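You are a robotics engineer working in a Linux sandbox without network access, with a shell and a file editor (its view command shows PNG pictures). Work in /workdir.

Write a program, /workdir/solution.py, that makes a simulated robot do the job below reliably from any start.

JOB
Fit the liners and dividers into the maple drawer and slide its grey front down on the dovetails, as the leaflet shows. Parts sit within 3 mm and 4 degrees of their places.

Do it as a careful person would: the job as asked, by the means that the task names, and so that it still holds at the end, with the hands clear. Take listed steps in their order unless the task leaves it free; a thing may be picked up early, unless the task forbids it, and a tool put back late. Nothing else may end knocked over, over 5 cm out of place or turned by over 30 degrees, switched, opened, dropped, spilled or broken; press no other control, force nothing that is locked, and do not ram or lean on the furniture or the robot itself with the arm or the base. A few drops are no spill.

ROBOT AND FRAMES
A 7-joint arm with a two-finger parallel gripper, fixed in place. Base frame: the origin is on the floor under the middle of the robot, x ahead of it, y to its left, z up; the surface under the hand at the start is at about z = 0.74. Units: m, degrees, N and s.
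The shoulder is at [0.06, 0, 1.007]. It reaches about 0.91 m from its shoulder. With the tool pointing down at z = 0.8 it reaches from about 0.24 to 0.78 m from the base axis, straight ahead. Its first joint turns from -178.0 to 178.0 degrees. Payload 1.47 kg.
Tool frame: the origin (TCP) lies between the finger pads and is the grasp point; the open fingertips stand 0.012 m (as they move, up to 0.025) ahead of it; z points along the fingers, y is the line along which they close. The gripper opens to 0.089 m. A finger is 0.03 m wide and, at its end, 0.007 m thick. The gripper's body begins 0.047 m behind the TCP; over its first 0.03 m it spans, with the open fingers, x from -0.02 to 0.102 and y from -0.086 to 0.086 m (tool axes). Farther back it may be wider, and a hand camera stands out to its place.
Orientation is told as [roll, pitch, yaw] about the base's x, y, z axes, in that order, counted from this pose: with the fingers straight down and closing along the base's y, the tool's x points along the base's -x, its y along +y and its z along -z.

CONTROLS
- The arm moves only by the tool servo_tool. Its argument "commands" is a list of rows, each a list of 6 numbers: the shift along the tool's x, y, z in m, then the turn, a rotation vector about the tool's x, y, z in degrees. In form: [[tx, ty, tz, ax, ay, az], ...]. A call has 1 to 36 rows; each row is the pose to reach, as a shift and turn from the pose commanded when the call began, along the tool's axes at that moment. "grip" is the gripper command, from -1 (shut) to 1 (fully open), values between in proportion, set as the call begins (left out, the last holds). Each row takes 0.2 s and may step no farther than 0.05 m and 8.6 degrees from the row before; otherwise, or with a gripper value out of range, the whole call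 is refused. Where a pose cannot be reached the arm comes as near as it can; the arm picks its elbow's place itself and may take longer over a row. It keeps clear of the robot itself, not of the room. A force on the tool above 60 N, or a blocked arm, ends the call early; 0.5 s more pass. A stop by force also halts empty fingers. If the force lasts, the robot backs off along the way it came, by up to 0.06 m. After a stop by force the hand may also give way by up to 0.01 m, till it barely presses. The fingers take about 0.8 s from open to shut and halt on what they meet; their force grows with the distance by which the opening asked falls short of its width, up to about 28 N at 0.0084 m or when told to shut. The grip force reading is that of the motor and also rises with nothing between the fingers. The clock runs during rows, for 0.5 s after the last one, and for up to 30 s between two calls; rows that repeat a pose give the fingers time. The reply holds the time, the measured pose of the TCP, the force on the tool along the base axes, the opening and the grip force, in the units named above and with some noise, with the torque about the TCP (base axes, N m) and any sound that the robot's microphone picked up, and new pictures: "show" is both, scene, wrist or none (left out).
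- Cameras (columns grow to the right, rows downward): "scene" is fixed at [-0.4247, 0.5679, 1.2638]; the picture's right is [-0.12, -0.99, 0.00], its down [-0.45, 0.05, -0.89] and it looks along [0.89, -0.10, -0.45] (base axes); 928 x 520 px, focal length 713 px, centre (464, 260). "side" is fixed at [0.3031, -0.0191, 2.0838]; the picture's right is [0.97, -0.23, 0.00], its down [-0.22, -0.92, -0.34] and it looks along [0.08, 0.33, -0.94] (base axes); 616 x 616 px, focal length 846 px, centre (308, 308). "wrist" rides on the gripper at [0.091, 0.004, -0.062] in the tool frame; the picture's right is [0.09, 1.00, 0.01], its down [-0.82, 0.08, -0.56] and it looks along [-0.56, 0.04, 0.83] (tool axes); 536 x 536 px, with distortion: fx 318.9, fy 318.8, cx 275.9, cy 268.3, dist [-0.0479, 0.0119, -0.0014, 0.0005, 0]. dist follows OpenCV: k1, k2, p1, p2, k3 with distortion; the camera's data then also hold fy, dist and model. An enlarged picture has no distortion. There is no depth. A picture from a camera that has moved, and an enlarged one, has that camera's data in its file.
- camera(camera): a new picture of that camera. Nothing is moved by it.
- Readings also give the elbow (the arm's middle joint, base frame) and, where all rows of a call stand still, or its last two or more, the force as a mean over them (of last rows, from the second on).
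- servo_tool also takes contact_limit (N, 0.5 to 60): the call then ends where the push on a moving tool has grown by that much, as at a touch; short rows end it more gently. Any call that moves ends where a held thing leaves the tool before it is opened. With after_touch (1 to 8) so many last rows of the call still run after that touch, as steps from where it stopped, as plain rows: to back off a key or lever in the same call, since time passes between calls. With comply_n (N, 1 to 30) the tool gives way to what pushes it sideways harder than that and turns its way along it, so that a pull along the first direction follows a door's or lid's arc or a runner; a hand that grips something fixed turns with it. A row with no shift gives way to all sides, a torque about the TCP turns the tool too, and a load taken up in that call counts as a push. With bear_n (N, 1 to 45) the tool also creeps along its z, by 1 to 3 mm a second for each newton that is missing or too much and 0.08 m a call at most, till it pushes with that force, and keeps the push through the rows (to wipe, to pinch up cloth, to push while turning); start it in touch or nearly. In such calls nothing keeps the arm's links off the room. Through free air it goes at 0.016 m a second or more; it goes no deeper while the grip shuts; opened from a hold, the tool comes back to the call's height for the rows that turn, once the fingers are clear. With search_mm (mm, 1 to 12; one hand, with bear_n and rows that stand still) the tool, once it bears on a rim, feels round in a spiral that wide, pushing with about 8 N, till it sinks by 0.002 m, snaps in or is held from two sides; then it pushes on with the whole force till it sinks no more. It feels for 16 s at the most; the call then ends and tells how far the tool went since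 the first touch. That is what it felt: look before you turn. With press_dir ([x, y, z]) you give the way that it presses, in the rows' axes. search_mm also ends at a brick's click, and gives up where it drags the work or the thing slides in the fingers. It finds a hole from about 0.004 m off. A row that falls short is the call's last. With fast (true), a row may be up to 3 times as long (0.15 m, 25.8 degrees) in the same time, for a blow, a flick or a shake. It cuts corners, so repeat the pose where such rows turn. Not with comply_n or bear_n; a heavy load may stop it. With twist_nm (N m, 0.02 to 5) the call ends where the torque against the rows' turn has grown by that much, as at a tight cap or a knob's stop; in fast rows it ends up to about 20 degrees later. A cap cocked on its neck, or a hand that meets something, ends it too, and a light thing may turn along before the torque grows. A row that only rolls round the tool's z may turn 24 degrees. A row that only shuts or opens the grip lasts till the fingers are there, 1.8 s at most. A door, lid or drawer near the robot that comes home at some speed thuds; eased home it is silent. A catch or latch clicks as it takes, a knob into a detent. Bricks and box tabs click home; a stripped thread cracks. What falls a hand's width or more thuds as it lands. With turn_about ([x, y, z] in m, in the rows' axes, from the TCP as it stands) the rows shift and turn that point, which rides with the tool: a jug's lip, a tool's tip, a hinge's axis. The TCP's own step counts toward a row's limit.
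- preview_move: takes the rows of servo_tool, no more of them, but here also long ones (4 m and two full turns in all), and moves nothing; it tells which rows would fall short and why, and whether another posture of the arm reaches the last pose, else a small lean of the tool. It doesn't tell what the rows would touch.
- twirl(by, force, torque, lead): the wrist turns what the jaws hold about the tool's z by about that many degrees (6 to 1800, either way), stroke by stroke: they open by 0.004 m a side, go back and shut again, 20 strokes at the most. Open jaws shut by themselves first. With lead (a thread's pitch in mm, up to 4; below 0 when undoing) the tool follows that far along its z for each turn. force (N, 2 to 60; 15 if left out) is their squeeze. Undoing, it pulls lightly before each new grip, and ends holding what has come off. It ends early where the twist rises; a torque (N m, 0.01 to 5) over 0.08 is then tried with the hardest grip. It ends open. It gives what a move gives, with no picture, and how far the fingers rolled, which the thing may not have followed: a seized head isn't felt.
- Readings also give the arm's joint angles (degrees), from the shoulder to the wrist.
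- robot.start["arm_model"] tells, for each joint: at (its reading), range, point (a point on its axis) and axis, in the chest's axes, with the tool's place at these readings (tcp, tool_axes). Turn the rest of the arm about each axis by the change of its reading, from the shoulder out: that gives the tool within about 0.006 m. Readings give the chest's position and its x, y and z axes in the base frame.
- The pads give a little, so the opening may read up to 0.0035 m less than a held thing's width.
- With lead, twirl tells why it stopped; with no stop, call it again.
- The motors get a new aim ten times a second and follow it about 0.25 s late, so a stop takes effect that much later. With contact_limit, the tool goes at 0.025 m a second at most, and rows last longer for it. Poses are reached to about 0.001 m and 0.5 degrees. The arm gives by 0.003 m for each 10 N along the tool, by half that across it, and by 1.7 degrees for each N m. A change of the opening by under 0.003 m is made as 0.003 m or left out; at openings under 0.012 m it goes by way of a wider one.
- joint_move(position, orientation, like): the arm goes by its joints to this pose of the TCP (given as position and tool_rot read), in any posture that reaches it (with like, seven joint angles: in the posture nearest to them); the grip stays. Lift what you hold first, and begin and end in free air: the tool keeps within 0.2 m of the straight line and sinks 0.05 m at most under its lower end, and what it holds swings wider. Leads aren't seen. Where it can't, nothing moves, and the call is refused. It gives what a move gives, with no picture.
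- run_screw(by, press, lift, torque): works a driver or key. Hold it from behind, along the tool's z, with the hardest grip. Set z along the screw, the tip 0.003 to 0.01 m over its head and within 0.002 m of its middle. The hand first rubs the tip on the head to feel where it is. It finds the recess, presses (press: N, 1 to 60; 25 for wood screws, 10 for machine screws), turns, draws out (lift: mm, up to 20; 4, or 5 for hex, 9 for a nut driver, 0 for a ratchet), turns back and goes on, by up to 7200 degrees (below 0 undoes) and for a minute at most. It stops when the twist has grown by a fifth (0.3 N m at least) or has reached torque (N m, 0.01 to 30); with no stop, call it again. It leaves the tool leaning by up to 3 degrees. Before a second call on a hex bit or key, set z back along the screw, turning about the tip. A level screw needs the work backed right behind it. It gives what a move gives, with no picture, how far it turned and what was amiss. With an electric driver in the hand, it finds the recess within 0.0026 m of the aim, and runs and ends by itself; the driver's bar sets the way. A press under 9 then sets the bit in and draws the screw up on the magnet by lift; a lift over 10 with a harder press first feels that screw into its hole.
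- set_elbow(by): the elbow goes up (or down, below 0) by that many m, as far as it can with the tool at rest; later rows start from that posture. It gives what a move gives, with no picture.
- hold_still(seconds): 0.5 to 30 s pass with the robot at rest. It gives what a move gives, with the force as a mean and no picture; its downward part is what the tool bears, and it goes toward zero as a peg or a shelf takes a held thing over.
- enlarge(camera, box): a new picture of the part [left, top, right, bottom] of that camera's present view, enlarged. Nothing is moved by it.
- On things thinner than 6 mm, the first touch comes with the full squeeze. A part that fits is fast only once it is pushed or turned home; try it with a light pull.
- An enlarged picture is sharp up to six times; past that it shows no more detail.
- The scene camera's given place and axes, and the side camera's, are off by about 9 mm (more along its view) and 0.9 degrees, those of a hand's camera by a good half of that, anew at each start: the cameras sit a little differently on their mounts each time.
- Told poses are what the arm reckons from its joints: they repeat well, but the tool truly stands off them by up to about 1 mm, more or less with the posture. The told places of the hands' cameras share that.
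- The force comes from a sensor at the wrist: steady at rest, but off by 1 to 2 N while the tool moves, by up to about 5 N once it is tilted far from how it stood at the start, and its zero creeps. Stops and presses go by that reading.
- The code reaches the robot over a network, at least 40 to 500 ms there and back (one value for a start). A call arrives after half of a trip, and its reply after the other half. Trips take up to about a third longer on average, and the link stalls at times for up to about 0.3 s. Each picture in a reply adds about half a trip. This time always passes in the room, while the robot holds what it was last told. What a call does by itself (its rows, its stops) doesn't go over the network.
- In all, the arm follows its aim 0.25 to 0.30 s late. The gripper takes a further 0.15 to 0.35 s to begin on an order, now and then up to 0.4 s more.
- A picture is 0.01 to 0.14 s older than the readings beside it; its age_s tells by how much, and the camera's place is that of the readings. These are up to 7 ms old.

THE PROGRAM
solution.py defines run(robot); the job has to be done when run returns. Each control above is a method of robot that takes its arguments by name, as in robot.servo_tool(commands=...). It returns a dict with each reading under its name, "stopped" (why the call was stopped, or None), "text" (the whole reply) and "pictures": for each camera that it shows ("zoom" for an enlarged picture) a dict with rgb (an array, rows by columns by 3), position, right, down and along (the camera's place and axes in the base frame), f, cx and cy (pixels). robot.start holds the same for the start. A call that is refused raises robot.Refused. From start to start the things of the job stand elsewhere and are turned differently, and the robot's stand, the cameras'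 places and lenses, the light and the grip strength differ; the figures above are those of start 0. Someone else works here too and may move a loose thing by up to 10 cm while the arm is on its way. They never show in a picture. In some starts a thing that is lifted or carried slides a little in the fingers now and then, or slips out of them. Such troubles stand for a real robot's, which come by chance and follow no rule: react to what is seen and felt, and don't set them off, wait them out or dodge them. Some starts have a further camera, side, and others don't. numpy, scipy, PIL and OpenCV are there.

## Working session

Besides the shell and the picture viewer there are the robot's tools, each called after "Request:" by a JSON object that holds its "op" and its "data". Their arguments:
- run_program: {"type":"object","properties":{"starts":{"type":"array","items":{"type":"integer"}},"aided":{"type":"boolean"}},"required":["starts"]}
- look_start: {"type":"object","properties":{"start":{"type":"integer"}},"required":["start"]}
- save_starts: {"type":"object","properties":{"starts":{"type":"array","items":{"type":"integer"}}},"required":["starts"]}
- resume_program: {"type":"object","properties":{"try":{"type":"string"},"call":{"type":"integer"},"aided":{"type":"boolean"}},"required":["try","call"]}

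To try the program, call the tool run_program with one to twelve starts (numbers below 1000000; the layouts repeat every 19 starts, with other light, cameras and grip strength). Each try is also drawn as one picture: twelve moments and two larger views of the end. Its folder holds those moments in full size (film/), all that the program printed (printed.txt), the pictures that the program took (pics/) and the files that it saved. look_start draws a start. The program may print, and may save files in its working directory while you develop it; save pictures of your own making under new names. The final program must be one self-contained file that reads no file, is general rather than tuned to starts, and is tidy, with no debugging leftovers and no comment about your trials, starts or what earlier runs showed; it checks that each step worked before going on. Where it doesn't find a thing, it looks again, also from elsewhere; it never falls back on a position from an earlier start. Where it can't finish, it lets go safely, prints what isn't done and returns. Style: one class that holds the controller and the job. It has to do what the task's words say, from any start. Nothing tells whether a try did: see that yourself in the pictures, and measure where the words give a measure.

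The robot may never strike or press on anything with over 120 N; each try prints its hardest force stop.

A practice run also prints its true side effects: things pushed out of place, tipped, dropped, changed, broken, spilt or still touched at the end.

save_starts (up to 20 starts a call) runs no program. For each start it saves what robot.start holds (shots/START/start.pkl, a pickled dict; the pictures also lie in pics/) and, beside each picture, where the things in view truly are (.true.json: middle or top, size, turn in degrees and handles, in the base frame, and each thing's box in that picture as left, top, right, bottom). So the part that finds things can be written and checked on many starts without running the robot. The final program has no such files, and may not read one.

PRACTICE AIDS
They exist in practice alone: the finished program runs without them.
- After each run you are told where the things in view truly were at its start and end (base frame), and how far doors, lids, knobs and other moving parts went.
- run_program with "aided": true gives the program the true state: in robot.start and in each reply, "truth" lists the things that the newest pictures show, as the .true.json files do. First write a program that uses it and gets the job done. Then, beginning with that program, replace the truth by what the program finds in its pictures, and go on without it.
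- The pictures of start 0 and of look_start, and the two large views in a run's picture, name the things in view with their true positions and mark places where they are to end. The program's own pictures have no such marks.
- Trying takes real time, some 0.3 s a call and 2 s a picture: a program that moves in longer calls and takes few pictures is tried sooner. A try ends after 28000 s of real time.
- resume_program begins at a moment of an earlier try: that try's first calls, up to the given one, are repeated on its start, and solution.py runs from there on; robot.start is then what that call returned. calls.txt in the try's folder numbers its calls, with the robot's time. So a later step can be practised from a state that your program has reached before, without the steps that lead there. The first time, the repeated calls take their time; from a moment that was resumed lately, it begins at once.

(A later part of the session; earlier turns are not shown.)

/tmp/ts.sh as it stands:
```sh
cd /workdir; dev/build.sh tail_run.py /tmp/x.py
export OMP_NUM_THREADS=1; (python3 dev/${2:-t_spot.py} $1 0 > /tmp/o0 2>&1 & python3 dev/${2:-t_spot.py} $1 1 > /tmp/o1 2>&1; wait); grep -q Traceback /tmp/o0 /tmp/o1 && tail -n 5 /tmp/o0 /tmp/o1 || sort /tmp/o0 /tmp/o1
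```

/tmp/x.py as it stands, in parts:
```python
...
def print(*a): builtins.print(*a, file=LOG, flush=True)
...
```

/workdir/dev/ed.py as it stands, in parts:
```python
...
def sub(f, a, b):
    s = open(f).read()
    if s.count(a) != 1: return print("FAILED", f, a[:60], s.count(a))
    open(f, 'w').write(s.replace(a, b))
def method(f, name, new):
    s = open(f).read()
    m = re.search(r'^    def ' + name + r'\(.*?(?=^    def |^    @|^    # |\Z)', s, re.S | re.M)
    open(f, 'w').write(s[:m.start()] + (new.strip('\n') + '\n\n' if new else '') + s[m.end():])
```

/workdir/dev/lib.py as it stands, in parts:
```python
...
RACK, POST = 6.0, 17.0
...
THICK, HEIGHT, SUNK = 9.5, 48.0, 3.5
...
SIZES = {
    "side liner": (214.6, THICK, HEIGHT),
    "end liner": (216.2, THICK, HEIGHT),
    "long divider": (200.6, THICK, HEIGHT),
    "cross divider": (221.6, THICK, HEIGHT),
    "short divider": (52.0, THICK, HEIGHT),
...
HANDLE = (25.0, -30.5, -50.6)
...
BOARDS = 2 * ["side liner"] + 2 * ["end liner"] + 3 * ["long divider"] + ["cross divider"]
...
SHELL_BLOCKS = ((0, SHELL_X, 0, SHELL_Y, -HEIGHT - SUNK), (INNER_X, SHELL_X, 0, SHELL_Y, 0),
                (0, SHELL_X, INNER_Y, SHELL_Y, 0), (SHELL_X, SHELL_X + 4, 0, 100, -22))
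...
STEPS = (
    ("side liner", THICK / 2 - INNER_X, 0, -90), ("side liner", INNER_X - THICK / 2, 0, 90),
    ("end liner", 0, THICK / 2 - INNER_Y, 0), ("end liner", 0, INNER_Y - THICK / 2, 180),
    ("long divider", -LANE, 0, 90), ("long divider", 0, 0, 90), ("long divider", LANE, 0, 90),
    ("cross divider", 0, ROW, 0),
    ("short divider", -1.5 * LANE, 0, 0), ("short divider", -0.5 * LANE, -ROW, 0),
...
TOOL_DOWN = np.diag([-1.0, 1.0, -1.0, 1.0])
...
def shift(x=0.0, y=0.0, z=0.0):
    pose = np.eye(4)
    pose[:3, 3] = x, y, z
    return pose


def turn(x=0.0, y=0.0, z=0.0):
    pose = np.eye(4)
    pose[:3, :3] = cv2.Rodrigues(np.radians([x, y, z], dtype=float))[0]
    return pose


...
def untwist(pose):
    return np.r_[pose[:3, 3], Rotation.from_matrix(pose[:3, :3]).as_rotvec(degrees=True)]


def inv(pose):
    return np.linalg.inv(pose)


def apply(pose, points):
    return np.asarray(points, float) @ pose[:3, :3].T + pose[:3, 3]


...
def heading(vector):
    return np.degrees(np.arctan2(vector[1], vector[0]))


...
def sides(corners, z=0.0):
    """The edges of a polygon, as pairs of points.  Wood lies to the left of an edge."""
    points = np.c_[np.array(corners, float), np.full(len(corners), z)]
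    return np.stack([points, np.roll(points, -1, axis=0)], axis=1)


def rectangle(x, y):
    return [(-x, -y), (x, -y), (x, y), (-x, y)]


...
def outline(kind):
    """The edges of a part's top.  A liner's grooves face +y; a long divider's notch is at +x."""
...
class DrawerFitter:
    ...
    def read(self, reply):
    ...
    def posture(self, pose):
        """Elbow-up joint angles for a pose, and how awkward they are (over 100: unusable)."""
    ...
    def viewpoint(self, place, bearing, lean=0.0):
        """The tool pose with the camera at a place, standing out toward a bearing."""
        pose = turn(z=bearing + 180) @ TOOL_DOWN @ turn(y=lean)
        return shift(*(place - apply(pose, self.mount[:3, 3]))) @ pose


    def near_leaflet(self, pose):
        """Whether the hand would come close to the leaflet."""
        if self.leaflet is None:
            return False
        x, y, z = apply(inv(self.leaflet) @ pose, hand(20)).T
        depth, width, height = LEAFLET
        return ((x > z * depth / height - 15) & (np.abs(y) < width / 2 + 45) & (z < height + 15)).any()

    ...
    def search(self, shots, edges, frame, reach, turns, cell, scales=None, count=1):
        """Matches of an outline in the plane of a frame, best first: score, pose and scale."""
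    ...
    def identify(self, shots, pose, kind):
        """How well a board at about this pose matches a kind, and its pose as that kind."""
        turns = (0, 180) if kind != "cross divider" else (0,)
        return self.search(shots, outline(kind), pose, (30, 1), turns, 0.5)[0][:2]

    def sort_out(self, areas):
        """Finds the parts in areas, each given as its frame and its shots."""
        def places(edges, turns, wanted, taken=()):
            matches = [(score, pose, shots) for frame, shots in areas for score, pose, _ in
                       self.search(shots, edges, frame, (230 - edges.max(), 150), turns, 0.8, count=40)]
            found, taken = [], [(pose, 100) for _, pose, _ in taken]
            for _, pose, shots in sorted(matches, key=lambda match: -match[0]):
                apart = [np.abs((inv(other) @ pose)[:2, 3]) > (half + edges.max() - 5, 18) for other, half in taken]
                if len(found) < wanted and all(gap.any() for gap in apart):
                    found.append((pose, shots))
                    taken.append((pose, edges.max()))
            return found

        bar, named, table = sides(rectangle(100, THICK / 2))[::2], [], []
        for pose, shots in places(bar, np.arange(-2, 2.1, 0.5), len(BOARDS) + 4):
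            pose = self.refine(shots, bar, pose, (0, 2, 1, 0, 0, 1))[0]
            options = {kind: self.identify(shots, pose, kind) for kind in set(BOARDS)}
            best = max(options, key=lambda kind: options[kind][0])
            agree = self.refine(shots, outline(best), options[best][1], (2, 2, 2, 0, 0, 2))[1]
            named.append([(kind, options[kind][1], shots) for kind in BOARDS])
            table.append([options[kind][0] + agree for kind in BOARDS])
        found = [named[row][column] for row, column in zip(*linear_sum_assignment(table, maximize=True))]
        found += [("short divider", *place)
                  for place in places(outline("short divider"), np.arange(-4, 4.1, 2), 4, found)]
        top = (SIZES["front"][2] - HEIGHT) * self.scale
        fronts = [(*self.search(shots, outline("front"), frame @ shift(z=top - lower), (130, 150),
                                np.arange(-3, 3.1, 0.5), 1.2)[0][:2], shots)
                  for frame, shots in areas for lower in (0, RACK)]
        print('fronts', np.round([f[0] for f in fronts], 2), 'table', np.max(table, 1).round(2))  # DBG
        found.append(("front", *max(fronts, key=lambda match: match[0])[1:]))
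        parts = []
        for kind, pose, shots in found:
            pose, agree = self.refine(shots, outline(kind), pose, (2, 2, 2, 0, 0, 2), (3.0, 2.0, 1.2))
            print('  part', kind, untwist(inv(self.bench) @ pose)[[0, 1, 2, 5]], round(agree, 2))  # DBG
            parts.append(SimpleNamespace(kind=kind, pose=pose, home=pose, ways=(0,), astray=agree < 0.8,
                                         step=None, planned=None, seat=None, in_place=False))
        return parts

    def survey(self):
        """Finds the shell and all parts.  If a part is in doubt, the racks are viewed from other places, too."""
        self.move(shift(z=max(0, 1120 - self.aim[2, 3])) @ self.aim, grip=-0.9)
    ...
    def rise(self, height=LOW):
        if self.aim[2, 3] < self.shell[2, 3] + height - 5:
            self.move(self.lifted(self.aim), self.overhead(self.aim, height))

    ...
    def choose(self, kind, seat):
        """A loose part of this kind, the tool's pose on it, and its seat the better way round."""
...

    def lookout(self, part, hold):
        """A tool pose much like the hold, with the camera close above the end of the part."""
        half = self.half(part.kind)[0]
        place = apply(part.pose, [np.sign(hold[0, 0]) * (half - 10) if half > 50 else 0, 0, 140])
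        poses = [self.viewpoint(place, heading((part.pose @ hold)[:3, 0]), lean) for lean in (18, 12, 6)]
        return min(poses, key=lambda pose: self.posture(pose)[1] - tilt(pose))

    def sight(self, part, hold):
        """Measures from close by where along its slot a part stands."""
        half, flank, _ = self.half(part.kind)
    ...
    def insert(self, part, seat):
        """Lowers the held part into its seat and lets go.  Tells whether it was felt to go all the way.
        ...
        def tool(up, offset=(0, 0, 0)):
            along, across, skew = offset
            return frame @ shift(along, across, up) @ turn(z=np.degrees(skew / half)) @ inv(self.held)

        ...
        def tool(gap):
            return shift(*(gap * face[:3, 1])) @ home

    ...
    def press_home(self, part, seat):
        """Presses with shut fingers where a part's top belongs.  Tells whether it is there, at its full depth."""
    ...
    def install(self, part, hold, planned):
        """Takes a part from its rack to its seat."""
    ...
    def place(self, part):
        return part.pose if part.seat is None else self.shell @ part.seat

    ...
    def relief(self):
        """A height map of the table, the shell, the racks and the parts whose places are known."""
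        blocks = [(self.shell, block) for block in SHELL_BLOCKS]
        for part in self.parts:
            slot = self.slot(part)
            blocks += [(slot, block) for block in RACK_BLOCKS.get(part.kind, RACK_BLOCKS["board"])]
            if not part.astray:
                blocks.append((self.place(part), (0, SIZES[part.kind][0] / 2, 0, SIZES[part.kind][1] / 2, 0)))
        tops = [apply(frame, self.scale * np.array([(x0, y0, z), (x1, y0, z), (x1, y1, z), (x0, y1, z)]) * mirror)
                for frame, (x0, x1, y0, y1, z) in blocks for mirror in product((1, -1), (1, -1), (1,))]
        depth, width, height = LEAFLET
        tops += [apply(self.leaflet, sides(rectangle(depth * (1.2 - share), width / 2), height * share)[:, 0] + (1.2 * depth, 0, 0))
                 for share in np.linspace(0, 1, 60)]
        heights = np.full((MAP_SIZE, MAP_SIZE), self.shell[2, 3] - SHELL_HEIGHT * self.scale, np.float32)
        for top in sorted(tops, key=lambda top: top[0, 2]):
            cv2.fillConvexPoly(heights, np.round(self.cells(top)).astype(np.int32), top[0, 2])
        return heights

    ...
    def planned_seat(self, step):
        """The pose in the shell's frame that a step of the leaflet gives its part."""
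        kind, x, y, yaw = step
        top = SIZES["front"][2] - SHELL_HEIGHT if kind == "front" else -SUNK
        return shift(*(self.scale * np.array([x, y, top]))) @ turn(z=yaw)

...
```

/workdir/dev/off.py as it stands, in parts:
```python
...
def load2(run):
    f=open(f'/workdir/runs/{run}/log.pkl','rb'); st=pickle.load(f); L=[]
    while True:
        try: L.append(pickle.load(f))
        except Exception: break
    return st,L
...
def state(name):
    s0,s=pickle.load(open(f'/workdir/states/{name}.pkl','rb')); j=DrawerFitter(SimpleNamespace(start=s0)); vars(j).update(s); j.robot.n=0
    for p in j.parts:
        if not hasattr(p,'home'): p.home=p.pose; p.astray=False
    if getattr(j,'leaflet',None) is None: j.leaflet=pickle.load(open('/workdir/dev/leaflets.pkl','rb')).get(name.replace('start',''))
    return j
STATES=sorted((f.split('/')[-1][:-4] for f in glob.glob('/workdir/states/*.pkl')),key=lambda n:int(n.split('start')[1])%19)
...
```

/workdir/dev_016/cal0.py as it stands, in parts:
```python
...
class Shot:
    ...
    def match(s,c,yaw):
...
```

```bash
cd /workdir/runs; for s in 0 38 7 13 34 35 32; do echo "--- $s"; grep -E "SETBACK|Stopped|examine|approach|nudge|slid|room|REFUSED" 017_start$s/log.txt | cut -c1-170 | head -n 14; done
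```

```text
--- 0
room 15.60495950178074
 SETBACK the arm could not get there [ 33.3  323.9  139.69] 862.1 call 371
 SETBACK the arm could not get there [ 31.92 324.45 139.79] 877.4 call 383
 SETBACK the arm could not get there [ 32.75 323.59 140.09] 894.0 call 395
 SETBACK the arm could not get there [ 32.3  323.98 141.69] 911.2 call 407
 SETBACK the arm could not get there [ 32.28 324.41 141.19] 928.5 call 419
 SETBACK the arm could not get there [ 31.66 324.01 141.39] 944.6 call 431
 SETBACK the arm could not get there [ 32.35 323.28 142.09] 962.3 call 443
 SETBACK the arm could not get there [ 32.03 323.82 140.99] 978.7 call 455
Stopped: the arm could not get there.
--- 38
room 15.545010801067548
 SETBACK the arm could not get there [ 54.6  326.6  135.23] 987.1 call 383
 SETBACK the arm could not get there [ 55.66 325.68 136.43] 1008.0 call 395
 SETBACK the arm could not get there [ 54.09 325.85 143.93] 1028.3 call 407
 SETBACK the arm could not get there [ 55.64 326.89 132.83] 1046.8 call 418
 SETBACK the arm could not get there [ 55.06 327.13 131.73] 1066.3 call 430
 SETBACK the arm could not get there [ 54.45 326.73 135.63] 1086.0 call 442
 SETBACK the arm could not get there [ 54.45 326.73 136.43] 1106.1 call 454
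 SETBACK the arm could not get there [ 53.42 324.32 144.73] 1126.7 call 466
Stopped: the arm could not get there.
--- 7
room 4.05312998532375
 SETBACK the arm could not get there [-95.74 380.5   69.63] 903.8 call 386
 examine 0.62 [-33.14 375.12 -16.73 114.38  19.4  114.53] call 423
 examine 0.67 [-34.06 374.08 -16.58 120.73  22.34 109.22] call 448
 approach 24 75 6 9 short -0.0 [  49.9   47.4   -3.9   70.6  -17.9   75.7 -120.4] call 453
 SETBACK the fingers did not get hold of it [-50.01 405.51  63.43] 1035.4 call 457
 SETBACK the fingers did not get hold of it [-35.23 403.    65.43] 1108.4 call 504
 examine 0.63 [  2.88 374.1   -9.8  161.67  -1.59  -2.37] call 554
 examine 0.63 [-73.96 374.85 -10.17   7.93 172.17 -18.83] call 580
REFUSED run/run/assemble/retrieve/hunt/examine/views/go_to_see/swing joint_move it found no way there; nothing moved
REFUSED run/run/assemble/retrieve/hunt/examine/views/go_to_see/swing joint_move it found no way there; nothing moved
REFUSED run/run/assemble/retrieve/hunt/examine/views/go_to_see/swing joint_move it found no way there; nothing moved
REFUSED run/run/assemble/retrieve/hunt/examine/views/go_to_see/swing joint_move it found no way there; nothing moved
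REFUSED run/run/assemble/retrieve/hunt/examine/views/go_to_see/swing joint_move it found no way there; nothing moved
--- 13
room -9.660077326296932
 slide [ 4.  8.  0.  0.  0. -4.] [ -13.06 -113.55    7.56]
 slid None [-0.8   2.1   0.    0.06 -0.05  0.19]
 SETBACK it slipped out of the fingers [  29.95 -252.11  152.77] 482.1 call 210
 examine 0.64 [  24.05 -258.9   -11.79   -6.98 -177.54   -1.81] call 244
 examine 0.56 [  23.83 -259.35  -20.14    7.19  177.12   -2.08] call 256
 examine 0.49 [  56.43 -349.71  -24.24   -0.85  -32.84  176.45] call 281
 examine 0.64 [  23.85 -259.14  -11.94 -179.23    7.1     3.65] call 306
 examine 0.49 [  36.67 -349.02  -24.7     0.17  -31.75  176.77] call 318
 examine 0.61 [160.2   -9.05  12.95 -30.18  12.44  88.36] call 336
 examine 0.67 [  23.87 -259.19  -10.99 -179.22    7.05    2.75] call 361
 approach 2 0 36 10 short 0.0 [  5.4  18.   -2.4 120.4   1.1  43.2 155.5] call 366
--- 34
room 17.03786272965465
 SETBACK it would not go in [36.42  2.34 49.49] 510.2 call 229
 SETBACK it slipped out of the fingers [  22.64 -324.64  124.19] 987.1 call 457
--- 35
room 32.74749729331133
--- 32
room -9.493901192245652
 slide [ 0.  8.  0.  0.  0. -4.] [ -13.65 -113.65    7.57]
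 slid None [-0.3   0.5   1.2  -0.29  0.41  0.02]
 SETBACK it slipped out of the fingers [ 35.56 326.01 148.71] 1086.9 call 442
```

```bash
cd /workdir; cat /tmp/c.py; python3 /tmp/c.py 017_start0 362 373; python3 /tmp/c.py 017_start7 372 392; cat > /tmp/q.py <<'E'
import sys; sys.path.insert(0,'/workdir/dev')
from off import *
st,L=load2(sys.argv[1])
for n in map(int,sys.argv[2:]):
    t,c,k,r,s=L[n]; print(n,t,c,{a:(b if a!='commands' else len(b)) for a,b in k.items()}); print(r and r['text'][:900])
E
python3 /tmp/q.py 017_start0 369 370;  python3 /tmp/q.py 017_start7 384 385
```

```text
import sys; sys.path.insert(0,'/workdir/dev')
from off import *
st,L=load2(sys.argv[1]); calls(L,int(sys.argv[2]),int(sys.argv[3]))
362 run/run/assemble/install/insert/lower/feel 3 t 848.6 z 796.5 o 10.1 g 27.4 F [-1.77, -0.74, 1.52]  
363 run/run/assemble/install/insert/let_go/set_grip 2 t 850.3 z 795.5 o 16.0 g 0.0 F [-1.29, -0.2, 0.13]  
364 run/run/assemble/install/insert/let_go/move 5 t 851.9 z 833.1 o 16.0 g 0.1 F [-0.9, 0.1, -0.6]  
365 run/run/assemble/confirm/inspect/watch_shell/views/rise/move 5 t 853.6 z 942.7 o 16.0 g 0.0 F [-0.8, -0.2, -0.8]  
366 run/run/assemble/confirm/inspect/watch_shell/views/go_to_see/swing 0 t 856.1 z 959.1 o 16.0 g 0.1 F [-0.4, -0.5, 0.1]  
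367 run/run/assemble/confirm/inspect/watch_shell/views/snap 2 t 857.2 z 959.1 o 16.0 g 0.1 F [-0.19, -0.71, 0.3]  
368 run/run/assemble/confirm/inspect/watch_shell/views/zoom enlarge
369 run/run/assemble/install/pick/sight/travel/swing 0 t 860.7 z 942.1 o 16.0 g 0.1 F [-0.7, -0.4, -0.6]  
370 run/run/assemble/install/pick/sight/travel/move 3 t 862.1 z 934.5 o 26.8 g 0.0 F [-0.6, -0.4, 0.1]  
371 run/run/assemble/inspect/watch_shell/views/rise/move 2 t 863.3 z 942.9 o 26.8 g 0.2 F [-0.7, -0.5, -0.3]  
372 run/run/assemble/inspect/watch_shell/views/go_to_see/swing 0 t 866.1 z 959.0 o 26.8 g 0.0 F [-0.3, -0.7, 0.3]  
372 run/run/assemble/install/insert/lower/move 30 t 875.6 z 847.6 o 9.5 g 27.2 F [0.5, 0.2, 0.9]  
373 run/run/assemble/install/insert 4 t 877.1 z 850.1 o 9.5 g 26.4 F [0.2, 0.6, 0.5]  
374 run/run/assemble/install/insert/lower/move 12 t 880.3 z 843.1 o 9.5 g 27.4 F [0.7, 0.4, 0.6]  
375 run/run/assemble/install/insert/lower/move 30 t 887.0 z 802.0 o 9.5 g 27.1 F [0.4, 0.5, 1.1] stopped in row 30: the force on the tool changed by as much as was asked; the commanded po 
376 run/run/assemble/install/insert/lower/feel 3 t 888.4 z 802.0 o 9.5 g 26.9 F [0.2, 0.53, 0.77]  
377 run/run/assemble/install/insert/lower/feel 3 t 889.8 z 802.0 o 9.5 g 27.6 F [-0.21, 0.6, 3.09]  
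378 run/run/assemble/install/insert/let_go/set_grip 2 t 891.3 z 801.0 o 15.6 g 0.0 F [0.39, 0.6, 1.44]  
379 run/run/assemble/install/insert/let_go/move 5 t 893.0 z 839.1 o 15.6 g 0.2 F [0.2, 0.4, 0.8]  
380 run/run/assemble/confirm/inspect/watch_shell/views/rise/move 5 t 894.8 z 949.1 o 15.6 g 0.1 F [0.4, 0.3, 0.5]  
381 run/run/assemble/confirm/inspect/watch_shell/views/go_to_see/swing 0 t 896.3 z 967.4 o 15.6 g 0.1 F [0.7, 1.1, 0.4]  
382 run/run/assemble/confirm/inspect/watch_shell/views/snap 2 t 897.5 z 967.4 o 15.6 g 0.0 F [0.76, 1.3, 0.61]  
383 run/run/assemble/confirm/inspect/watch_shell/views/zoom enlarge
384 run/run/assemble/install/pick/sight/travel/swing 0 t 902.2 z 949.5 o 15.6 g 0.1 F [0.5, 0.6, 1.1]  
385 run/run/assemble/install/pick/sight/travel/move 5 t 903.8 z 871.4 o 18.4 g 0.1 F [0.1, 0.7, 2.7] stopped in row 5: the force on the tool passed its limit at 60 N (the readings are from af 
386 run/run/assemble/inspect/watch_shell/views/rise/move 4 t 905.4 z 949.4 o 18.4 g 0.0 F [0.5, 0.8, 0.7]  
387 run/run/assemble/inspect/watch_shell/views/go_to_see/swing 0 t 907.2 z 967.9 o 18.4 g 0.0 F [0.5, -0.1, 1.0]  
388 run/run/assemble/inspect/watch_shell/views/snap 2 t 908.4 z 967.7 o 18.4 g 0.0 F [0.65, 0.25, 0.82]  
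389 run/run/assemble/inspect/watch_shell/views/zoom enlarge
390 run/run/assemble/retrieve/locate/views/go_to_see/swing 0 t 912.2 z 941.1 o 18.4 g 0.1 F [0.9, 0.6, 0.6]  
391 run/run/assemble/retrieve/locate/views/snap 2 t 913.3 z 941.2 o 18.4 g 0.1 F [0.9, 0.6, 0.6]  
369 run/run/assemble/install/pick/sight/travel/swing joint_move {'position': [0.23106388616171694, 0.7172570510270864, 0.9426887013179479], 'orientation': [0.0, 11.999999999999991, -138.98969010048634], 'like': [78.87116558200277, 56.542185634396766, 0.0, 38.51312333401665, -7.559191667729859, 75.54140297076577, 39.12231771905948]}
time: 860.7
position: [0.231, 0.7175, 0.9421]
tool_rot: [0.2, 12.2, -139.0]
contact_force: [-0.7, -0.4, -0.6]
ft_torque: [0.07, -0.12, -0.02]
opening: 0.016
grasp_force: 0.1
joint angles: [78.7, 56.4, 0.6, 38.9, -8.4, 75.3, 39.5]
elbow: [0.113, 0.2678, 1.126]
chest position: [0.0, 0.0001, 1.0071]
chest axes: [[1.0, 0.0001, 0.0], [-0.0001, 1.0, 0.0], [0.0, 0.0, 1.0]]
370 run/run/assemble/install/pick/sight/travel/move/rows servo_tool {'commands': 3, 'grip': -0.4024955752817204}
time: 862.1
position: [0.2342, 0.7257, 0.9345]
tool_rot: [0.1, 12.3, -139.0]
contact_force: [-0.6, -0.4, 0.1]
ft_torque: [0.05, -0.07, -0.01]
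opening: 0.0268
grasp_force: 0.0
joint angles: [78.8, 66.6, 0.4, 21.7, -8.1, 82.2, 38.4]
elbow: [0.116, 0.2839, 1.0752]
out of reach, approached as far as the arm can: row 1 (row 1: the arm is stretched; short by 0.014 m and 0.0 degrees)
joints allow a turn about the tool's z of: [140.0, -210.0]
chest position: [0.0, -0.0, 1.0071]
chest axes: [[1.0, 0.0, 0.0], [0.0, 1.0, 0.0], [0.0, 0.0, 1.0]]
384 run/run/assemble/install/pick/sight/travel/swing joint_move {'position': [0.4776873664927713, 0.3920630379165903, 0.9491359949167885], 'orientation': [0.0, 18.0, 170.8104953869047], 'like': [48.03903535725627, 13.68995325777499, 0.0, 106.31526903710144, -19.347983132450114, 51.645720283257724, 68.19658632159042]}
time: 902.2
position: [0.4784, 0.3927, 0.9495]
tool_rot: [-0.1, 18.1, 170.9]
contact_force: [0.5, 0.6, 1.1]
ft_torque: [-0.06, 0.11, -0.06]
opening: 0.0156
grasp_force: 0.1
joint angles: [44.1, 13.8, 4.4, 106.2, -20.7, 51.8, 69.0]
elbow: [0.144, 0.087, 1.2792]
chest position: [-0.0001, -0.0, 1.007]
chest axes: [[1.0, 0.0001, 0.0], [-0.0001, 1.0, 0.0], [0.0, 0.0, 1.0]]
385 run/run/assemble/install/pick/sight/travel/move/rows servo_tool {'commands': 5, 'grip': -0.6075319422008842}
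time: 903.8
position: [0.4779, 0.3928, 0.8714]
tool_rot: [0.0, 18.1, 171.0]
contact_force: [0.1, 0.7, 2.7]
ft_torque: [-0.13, 0.1, -0.09]
opening: 0.0184
grasp_force: 0.1
joint angles: [47.4, 19.7, 0.0, 111.3, -23.1, 41.1, 72.9]
elbow: [0.1599, 0.1089, 1.2651]
joints allow a turn about the tool's z of: [150.0, -260.0]
chest position: [-0.0001, -0.0, 1.007]
chest axes: [[1.0, 0.0, 0.0001], [0.0, 1.0, 0.0], [-0.0001, 0.0, 1.0]]
stops so far: 1, the hardest at 60 N
stopped in row 5: the force on the tool passed its limit at 60 N (the readings are from after the stop); the commanded pose is now the measured one
```

```bash
cd /workdir/runs; grep -E "^  part|fronts|^==" 017_start7/log.txt | cut -c1-150; grep -E "SETBACK|Stopped|examine|approach|nudge|locate" 017_start7/log.txt | cut -c1-150 | tail -n 32
```

```text
fronts [0.72 0.43 0.3  0.32] table [1.75 1.74 1.73 1.67 1.68 1.72 1.68 1.35 1.59 0.89 0.99 0.78]
  part end liner [-33.06 269.56  -0.73  -0.16] 1.0
  part side liner [-33.24 231.28  -0.78  -0.15] 0.99
  part cross divider [ -35.12 -288.85   -0.52   -0.16] 1.0
  part end liner [-32.94 307.79  -0.76  -0.16] 1.0
  part side liner [-33.33 193.03  -0.69  -0.17] 1.0
  part long divider [ -35.12 -250.65   -0.46   -0.17] 1.0
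  part long divider [ -35.02 -212.4    -0.53   -0.13] 0.99
  part long divider [ -34.96 -174.12   -0.53   -0.14] 1.0
  part short divider [  80.77 -337.86   -0.47   -0.96] 0.99
  part short divider [-156.85 -336.3    -0.53    0.05] 1.0
  part short divider [   5.58 -336.78    0.22   -0.19] 1.0
  part short divider [-33.91 384.95  -2.23  -0.13] 0.8
  part front [-32.85 353.49  51.83  -0.17] 1.0
== side liner [0. 0. 0.] from [-33.33 193.03  -0.69  -0.17] t 75.0
== side liner [0. 0. 0.] from [-33.24 231.28  -0.78  -0.15] t 180.4
== end liner [0.01 0.19 0.03] from [-33.06 269.56  -0.73  -0.16] t 262.0
== end liner [ 0.1  -0.29  0.04] from [-32.94 307.79  -0.76  -0.16] t 337.6
== long divider [ 0.03  0.17 -0.15] from [ -35.12 -250.65   -0.46   -0.17] t 416.4
== long divider [-0.01  0.45  0.07] from [ -35.02 -212.4    -0.53   -0.13] t 477.4
== long divider [0.02 0.62 0.12] from [ -34.96 -174.12   -0.53   -0.14] t 542.2
== cross divider [ 0.27 -0.2   0.12] from [ -35.12 -288.85   -0.52   -0.16] t 603.4
== short divider [-0.08  0.   -0.05] from [  80.77 -337.86   -0.47   -0.96] t 675.2
== short divider [-0.37 -0.3  -0.12] from [   5.58 -336.78    0.22   -0.19] t 759.6
== short divider [-0.05  0.36 -0.37] from [-156.85 -336.3    -0.53    0.05] t 826.1
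== short divider [ 0.23 -0.21  0.94] from [-33.91 384.95  -2.23  -0.13] t 897.5
== short divider [ 0.35 -0.12  0.84] from [-34.28 382.11  -2.23   0.65] t 1047.5
== short divider [ 0.14 -0.28  0.53] from [-33.28 269.69  -0.73  -0.02] t 1748.7
== front [0. 0. 0.] from [-32.85 353.49  51.83 179.83] t 1843.0
REFUSED run/run/assemble/retrieve/hunt/examine/views/go_to_see/swing joint_move it found no way there; nothing moved
REFUSED run/run/assemble/retrieve/hunt/examine/views/go_to_see/swing joint_move it found no way there; nothing moved
REFUSED run/run/assemble/retrieve/hunt/examine/views/go_to_see/swing joint_move it found no way there; nothing moved
 examine 0.54 [302.12 508.17 -22.59  29.66  64.89  18.38] call 593
 examine 0.56 [ -90.34  376.54   -6.16   -1.59 -170.46   14.76] call 619
 examine 0.54 [-66.16 371.71 -19.65 164.4    0.17   3.04] call 631
 examine 0.42 [ 98.69 360.39  27.37  80.43 -58.89  52.82] call 656
 examine 0.52 [ 48.55  59.68 -16.54  -5.39  11.59  75.96] call 681
 examine 0.5 [ 48.49  29.57 -37.45  96.37 -10.87 -15.3 ] call 694
 examine 0.44 [ 179.16  103.83  -28.74    5.11  -30.58 -175.21] call 712
 examine 0.48 [  4.88  63.85 -28.15  89.71 -76.38 -82.03] call 725
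 examine 0.52 [ 155.39 -147.56  -16.03   67.69   75.84  -69.46] call 750
 examine 0.64 [172.41 -29.64   7.75 -33.45  67.39  96.65] call 763
 examine 0.75 [ -75.1  -336.18  -24.43 -179.42    0.55    0.06] call 801
 approach 1 0 36 9 short -0.0 [-44.3  13.7  -0.3 131.2   1.   35.6 -36.1] call 806
 locate [-0.19  0.14  0.    0.14] 0.6 0.88
 SETBACK it no longer stood where it had been seen [ 40.45 348.13 106.63] 1850.9 call 886
 locate [-7.03 -3.46  0.   -0.05] 0.28 0.58
 SETBACK the front does not stand in its rack [-17.26 334.07 180.13] 1865.4 call 896
 locate [-6.65 -3.26  0.    0.06] 0.3 0.61
 SETBACK the front does not stand in its rack [-17.37 334.15 180.03] 1878.0 call 905
 locate [-7.05 -3.56  0.    0.07] 0.29 0.62
 SETBACK the front does not stand in its rack [-17.6  334.32 180.53] 1893.0 call 914
 locate [-6.71 -3.25  0.    0.06] 0.3 0.58
 SETBACK the front does not stand in its rack [-17.81 334.39 179.83] 1905.6 call 923
 locate [-6.44 -3.35  0.    0.02] 0.3 0.61
 SETBACK the front does not stand in its rack [-17.75 333.99 180.13] 1920.5 call 932
 locate [-7.49 -3.29  0.    0.05] 0.3 0.6
 SETBACK the front does not stand in its rack [-17.08 334.2  180.13] 1933.2 call 941
 locate [-6.98 -3.28  0.    0.04] 0.3 0.64
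 SETBACK the front does not stand in its rack [-17.36 334.05 180.23] 1948.2 call 950
Stopped: the front does not stand in its rack.
```

View /workdir/runs/017_start7/film.png

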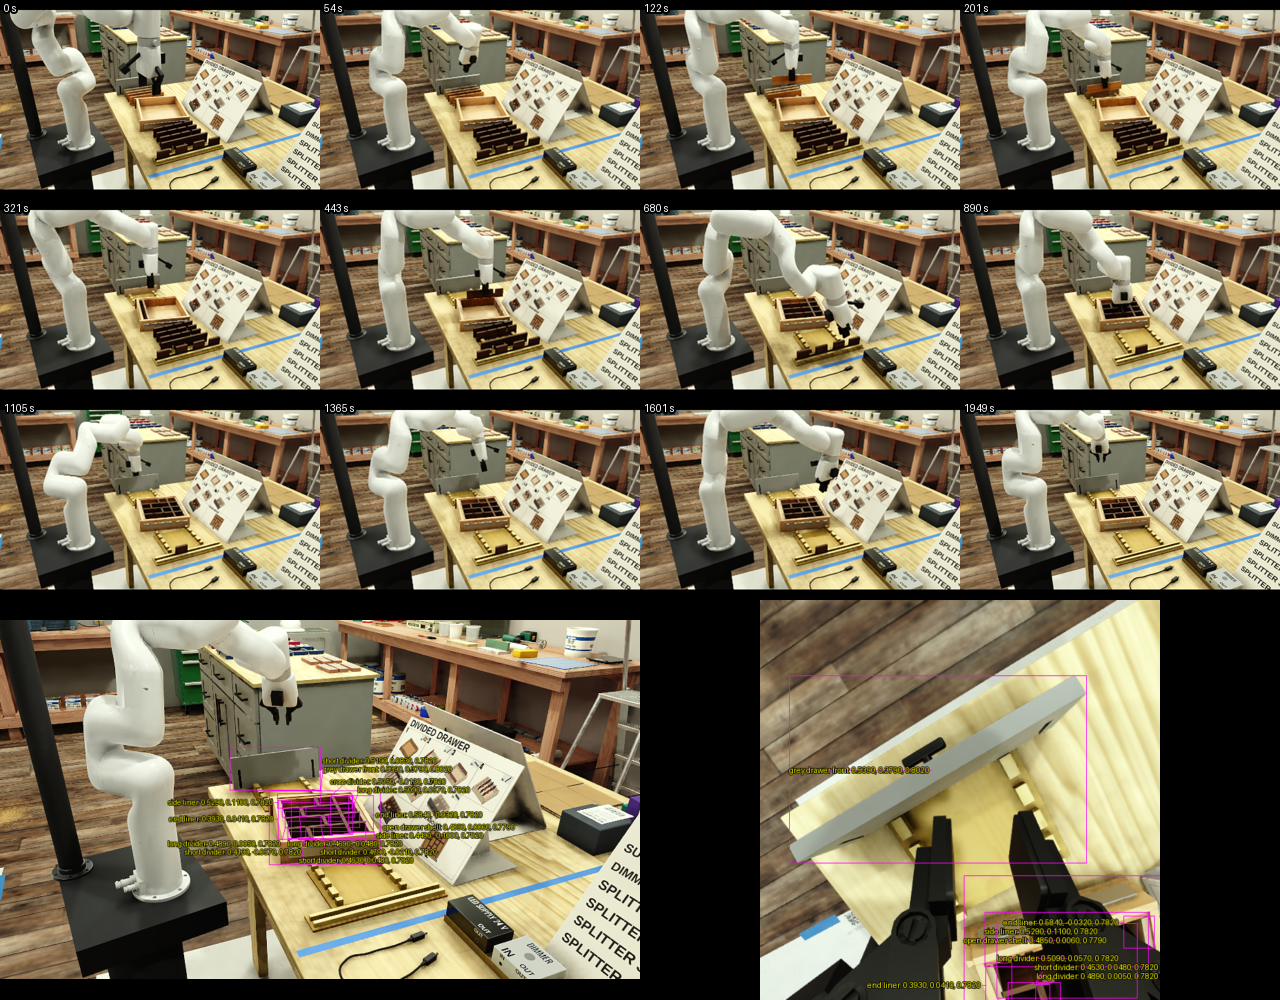

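```bash
cd /workdir/dev && cat states.py && python3 states.py 017 >/dev/null; ls ../states | wc -l; cat > /tmp/e1.py <<'E'
from ed import *
method('p4_job.py','lookout','''    def lookout(self, part, hold):
        """A tool pose much like the hold, with the camera close above an end of the part."""
        half = self.half(part.kind)[0]
        end, options = np.sign(hold[0, 0]) * (half - 10) if half > 50 else 0, []
        for side, lean in product((1, -1), (18, 12, 6)):
            pose = self.viewpoint(apply(part.pose, [side * end, 0, 140]), heading((part.pose @ hold)[:3, 0]), lean)
            options.append((self.posture(pose)[1] - lean - 10 * side + 100 * self.near_leaflet(pose), pose))
        return min(options, key=lambda option: option[0])[1]
''')
method('p3_survey.py','sort_out','''    def sort_out(self, areas):
        """Finds the parts in areas, each given as its frame and its shots."""
        def places(edges, turns, wanted, taken):
            """The best matches that keep off each other and off taken places: pose, half length and width."""
            matches = [(score, pose, shots) for frame, shots in areas for score, pose, _ in
                       self.search(shots, edges, frame, (230 - edges.max(), 150), turns, 0.8, count=40)]
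            found, half = [], edges.max()
            for _, pose, shots in sorted(matches, key=lambda match: -match[0]):
                if all((np.abs((inv(other) @ pose)[:2, 3]) > (x + half - 5, y)).any() for other, x, y in taken):
                    found.append((pose, shots))
                    taken.append((pose, half, 18))
                    if len(found) == wanted:
                        return found
            raise LookupError("not all of the parts were found")

        top = (SIZES["front"][2] - HEIGHT) * self.scale
        fronts = [(*self.search(shots, outline("front"), frame @ shift(z=top - lower), (130, 150),
                                np.arange(-3, 3.1, 0.5), 1.2)[0][:2], shots)
                  for frame, shots in areas for lower in (0, RACK)]
        front = ("front", *max(fronts, key=lambda match: match[0])[1:])
        bar, named, table = sides(rectangle(100, THICK / 2))[::2], [], []
        for pose, shots in places(bar, np.arange(-2, 2.1, 0.5), len(BOARDS) + 4, [(front[1], 100, 36)]):
            pose = self.refine(shots, bar, pose, (0, 2, 1, 0, 0, 1))[0]
            options = {kind: self.identify(shots, pose, kind) for kind in set(BOARDS)}
            best = max(options, key=lambda kind: options[kind][0])
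            agree = self.refine(shots, outline(best), options[best][1], (2, 2, 2, 0, 0, 2))[1]
            named.append([(kind, options[kind][1], shots) for kind in BOARDS])
            table.append([options[kind][0] + agree for kind in BOARDS])
        found = [named[row][column] for row, column in zip(*linear_sum_assignment(table, maximize=True))]
        taken = [(front[1], 100, 45)] + [(pose, 100, 18) for _, pose, _ in found]
        found += [("short divider", *place) for place in places(outline("short divider"), np.arange(-4, 4.1, 2), 7, taken)]
        print('fronts', np.round([f[0] for f in fronts], 2), 'table', np.max(table, 1).round(2))  # DBG
        parts = []
        for kind, pose, shots in found + [front]:
            pose, agree = self.refine(shots, outline(kind), pose, (2, 2, 2, 0, 0, 2), (3.0, 2.0, 1.2))
            print('  part', kind, untwist(inv(self.bench) @ pose)[[0, 1, 2, 5]], round(agree, 2))  # DBG
            parts.append(SimpleNamespace(kind=kind, pose=pose, home=pose, ways=(0,), agree=agree, astray=agree < 0.8,
                                         step=None, planned=None, seat=None, in_place=False))
        shorts = sorted(parts[len(BOARDS):-1], key=lambda part: -part.agree)[:4]
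        return parts[:len(BOARDS)] + shorts + parts[-1:]
''')
sub('p5_stray.py','''        blocks = [(self.shell, block) for block in SHELL_BLOCKS]
''','''        blocks = [(self.shell, block) for block in SHELL_BLOCKS]
        blocks.append((self.place(self.parts[-1]) @ shift(0, *(self.scale * np.array(HANDLE[1:]))), (0, HANDLE[0], 0, 8, 5)))
''')
E
PYTHONPATH=. python3 /tmp/e1.py; cat t_survey.py; cat > t_reach.py <<'E'
import sys,os,copy; sys.path.insert(0,'/workdir/dev')
from off import *
import lib,traceback
lib.print=lambda *a: None
class Dry(DrawerFitter):
    def note(s,pose):
        J,a=s.posture(pose); tag='/'.join(fr.name for fr in traceback.extract_stack()[:-2] if hasattr(DrawerFitter, fr.name))
        s.rec.append((a,tag,J.round().astype(int).tolist(),bool(s.near_leaflet(pose)))); s.aim=s.tool=pose; s.joints=J
    def move(s,*poses,**k):
        for p in poses: s.note(p)
        return True
    def rows(s,poses,**k): s.aim=s.tool=poses[-1]; return True
    def swing(s,p): s.note(p); return True
    def snap(s): return SimpleNamespace(told=s.tool@s.mount,tool=s.tool)
    def refine(s,shots,edges,pose,*a): return pose,1.0
    def lower(s,floor,zero,limit,pace): s.note(shift(z=floor-s.aim[2,3])@s.aim); return limit in (2.5,7,1.5)
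    def clasp(s,pose,w): s.held=inv(s.aim)@pose; s.width=w
seen={}
for f in STATES:
    seen[int(f.split('start')[1])%19]=f
for lay in sorted(seen)[int(sys.argv[2])::2]:
    j0=state(seen[lay]); j0.__class__=Dry; worst=[]
    if j0.leaflet is None: print(lay,'no leaflet'); continue
    slots=[p for p in j0.parts if abs((inv(j0.parts[-1].home)@p.home)[1,3])>36 or p.kind=='front']
    for step in STEPS:
        for p in slots:
            if (p.kind in BOARDS and step[0] in BOARDS) or p.kind==step[0]:
                for way in (0,180):
                    j=copy.copy(j0); j.rec=[]; j.held=None
                    q=SimpleNamespace(kind=step[0],pose=p.home@turn(z=way),home=p.home,seat=None)
                    j.parts=[q] if q.kind=='front' else [q,SimpleNamespace(kind='front',pose=j0.parts[-1].home,seat=None)]
                    j.aim=j.tool=j.shell@shift(z=160)@TOOL_DOWN
                    part,hold,pl=j.choose(step[0],j.planned_seat(step)); j.install(part,hold,pl); j.press_home(part,pl); j.rise()
                    worst+=[(round(r[0]),step[0][:5],*r[1:]) for r in j.rec]
    print('%02d'%lay,max(worst),'| minj4',min(w[3][3] for w in worst),'max',max(w[3][3] for w in worst),'j7',max(abs(w[3][6]) for w in worst),'leaf',sorted({(w[1],w[2].split('/')[-2:][0]) for w in worst if w[4]}),flush=True)
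E
time bash /tmp/ts.sh x t_reach.py | cut -c1-260
```

```text
import sys,os; sys.path.insert(0,'/workdir/dev')
from off import *
os.makedirs('/workdir/states',exist_ok=True)
for d in sorted(glob.glob('/workdir/runs/'+sys.argv[1]+'*')):
    name=d.split('/')[-1]
    if os.path.exists(f'/workdir/states/{name}.pkl'): continue
    f=open(d+'/log.pkl','rb'); st=pickle.load(f)
    while True:
        try: t,c,k,r,s=pickle.load(f)
        except EOFError: s=None; break
        if 'survey' not in t: break
    s0=dict(st); s0['pictures']={'wrist':st['pictures']['wrist']}
    if s: pickle.dump((s0,s),open(f'/workdir/states/{name}.pkl','wb'))
48
import sys; sys.path.insert(0,'dev')
from off import *
ims=[]
for st in sys.argv[1:]:
    st=int(st);t0=time.time(); j,D=load(f'008_start{st}'); T=things(st); print('== start',st)
    B=j.bench
    areas=[(B@shift(25,side*270),shots(j,D,f'rack{side}')) for side in (1,-1)]
    E=[]; parts=j.sort_out(areas)
    parts[-1].pose=j.orient_front(areas[0][1]+areas[1][1],parts[-1].pose)
    for p in parts:
        P,q=p.pose,p.agree
        t=min([t for t in T if p.kind in t['name']],key=lambda t:np.linalg.norm(np.array(t['centre'])*1000-P[:3,3]))
        e=untwist(inv(truth_pose(t,j.scale))@P)
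        if 'cross' in p.kind or 'short' in p.kind: e[5]=wrap(2*e[5])/2
        E.append(np.r_[e[[0,1,2,5]],q,j.shell[2,3]-P[2,3]])
    E=np.array(E);print(' max err',abs(E[:-1]).max(0)[:4],'q',E[:-1,4].min().round(2),'front',E[-1],round(time.time()-t0))
    for k in (4,6):
        ims.append(u8(j.plan_view(areas[0][1][k],parts[-1].pose@shift(0,-20*j.scale,-50.6*j.scale),(200,120),0.25*j.scale),0.7))
mont(ims,'pics/m.png',2)
00 (215, 'long ', 'press_home/travel/rise', [53, 1, 0, 120, 0, 59, -177], False) | minj4 27 max 142 j7 178 leaf []
01 (17, 'front', 'install/insert', [53, -5, 0, 150, 0, 35, 114], False) | minj4 65 max 150 j7 170 leaf [('end l', 'install')]
02 (178, 'side ', 'press_home', [36, -29, 0, 173, 0, 35, -71], False) | minj4 91 max 173 j7 171 leaf [('short', 'install')]
03 (19, 'short', 'install/pick', [-14, 3, 0, 148, 0, 29, 150], False) | minj4 49 max 150 j7 162 leaf []
04 (214, 'side ', 'install/push_home/travel/rise', [69, 2, 0, 118, 0, 60, -173], False) | minj4 23 max 134 j7 174 leaf []
05 (173, 'front', 'install/insert', [4, -36, 0, 173, 0, 43, 89], False) | minj4 76 max 173 j7 171 leaf []
06 (176, 'side ', 'press_home', [-5, -31, 0, 173, 0, 38, -89], False) | minj4 92 max 173 j7 172 leaf [('short', 'install'), ('side ', 'install')]
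07 (55, 'front', 'install/insert', [9, -18, 0, 158, 0, 40, -60], False) | minj4 82 max 158 j7 170 leaf [('end l', 'install'), ('short', 'install')]
08 (215, 'end l', 'install/push_home/travel/rise', [47, -13, 0, 134, 0, 59, 177], False) | minj4 41 max 146 j7 177 leaf [('short', 'install'), ('side ', 'install')]
09 (225, 'side ', 'install/insert/travel', [-10, -13, 0, 148, 0, 45, 174], False) | minj4 75 max 164 j7 174 leaf [('end l', 'install'), ('short', 'install')]
10 (32, 'side ', 'install/pick/sight/travel', [51, 59, 0, 30, 11, 106, -140], False) | minj4 30 max 151 j7 166 leaf []
11 (76, 'front', 'install/insert', [48, -16, 0, 162, 0, 35, 94], False) | minj4 70 max 162 j7 171 leaf []
12 (158, 'front', 'press_home', [23, -43, 0, 171, 0, 51, 100], False) | minj4 82 max 171 j7 171 leaf [('short', 'install'), ('short', 'travel')]
13 (94, 'side ', 'press_home', [34, -18, 0, 164, 0, 34, 87], False) | minj4 60 max 164 j7 170 leaf []
14 (214, 'side ', 'install/push_home/travel/rise', [19, 8, 0, 122, 0, 49, -175], False) | minj4 28 max 147 j7 175 leaf []
15 (112, 'side ', 'press_home', [12, -23, 0, 166, 0, 37, -88], False) | minj4 84 max 166 j7 172 leaf [('short', 'install'), ('side ', 'install')]
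16 (161, 'side ', 'press_home', [-4, -28, 0, 172, 0, 36, -84], False) | minj4 91 max 172 j7 172 leaf [('side ', 'install')]
17 (25, 'short', 'install/pick/sight/travel', [17, -16, 0, 152, 6, 39, -44], False) | minj4 44 max 152 j7 163 leaf [('side ', 'install')]
18 (167, 'side ', 'press_home', [-12, -31, 0, 172, 0, 39, 87], False) | minj4 86 max 172 j7 172 leaf []
real	5m47.787s
user	10m37.999s
sys	0m0.772s
```

```bash
cd /workdir/dev && python3 - <<'E'
s=open('t_reach.py').read()
s=s.replace("for lay in sorted(seen)[","for lay in (sorted(seen) if sys.argv[1]=='x' else eval(sys.argv[1]))[")
s+="    for w in sorted({(w[3][3],w[1],w[2],tuple(w[3])) for w in worst})[:5]: print('%02d  '%lay,w)\n"
open('t_reach.py','w').write(s)
E
bash /tmp/ts.sh 0,4,10,14 t_reach.py | cut -c1-160; python3 - <<'E'
import sys; sys.path.insert(0,'/workdir/dev')
from off import *
j=state(STATES[0]); print(j.arm['range'].T)
E
```

```text
00   (27, 'cross', 'install/pick/sight/travel', (75, 66, 0, 27, 7, 97, -145))
00   (30, 'long ', 'install/pick/sight/travel', (68, 59, 0, 30, 9, 107, -151))
00   (31, 'long ', 'install/pick/sight/travel', (76, 59, 0, 31, 3, 95, -145))
00   (32, 'cross', 'install/pick/sight/travel', (75, 58, 0, 32, 7, 100, -145))
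00   (34, 'side ', 'install/pick/sight/travel', (72, 62, 0, 34, 9, 100, -149))
00 (215, 'long ', 'press_home/travel/rise', [53, 1, 0, 120, 0, 59, -177], False) | minj4 27 max 142 j7 178 leaf []
04   (23, 'short', 'install/insert/travel/rise', (28, 68, 0, 23, 0, 88, -28))
04   (31, 'short', 'install/insert/travel/rise', (29, 59, 0, 31, 0, 90, -28))
04   (32, 'long ', 'install/pick/sight/travel', (32, 63, 0, 32, -8, 102, 155))
04   (32, 'side ', 'install/pick/sight/travel', (32, 58, 0, 32, -8, 107, 154))
04   (33, 'long ', 'install/pick/sight/travel', (35, 57, 0, 33, -7, 107, 157))
04 (214, 'side ', 'install/push_home/travel/rise', [69, 2, 0, 118, 0, 60, -173], False) | minj4 23 max 134 j7 174 leaf []
10   (30, 'side ', 'install/pick/sight/travel', (51, 59, 0, 30, 11, 106, -140))
10   (32, 'long ', 'install/pick/sight/travel', (51, 63, 0, 32, 11, 100, -142))
10   (35, 'long ', 'install/pick/sight/travel', (51, 56, 0, 35, 11, 103, -141))
10   (40, 'side ', 'install/pick/sight/travel', (52, 58, 0, 40, 11, 96, -142))
10   (41, 'front', 'install/insert/travel/rise', (57, 53, 0, 41, 0, 86, 44))
10 (32, 'side ', 'install/pick/sight/travel', [51, 59, 0, 30, 11, 106, -140], False) | minj4 30 max 151 j7 166 leaf []
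14   (28, 'long ', 'install/pick/sight/travel', (52, 61, 0, 28, 12, 105, -139))
14   (36, 'front', 'install/insert/travel/rise', (58, 57, 0, 36, 0, 87, 46))
14   (38, 'long ', 'install/pick/sight/travel', (52, 60, 0, 38, 11, 95, -140))
14   (38, 'side ', 'install/pick/sight/travel', (52, 55, 0, 38, 12, 100, -139))
14   (44, 'side ', 'install/pick/sight/travel', (53, 57, 0, 44, 12, 93, -141))
14 (214, 'side ', 'install/push_home/travel/rise', [19, 8, 0, 122, 0, 49, -175], False) | minj4 28 max 147 j7 175 leaf []
[[-175. -116. -175.   -3. -175.  -95. -175.]
 [ 175.  118.  175.  181.  175.  178.  175.]]
```

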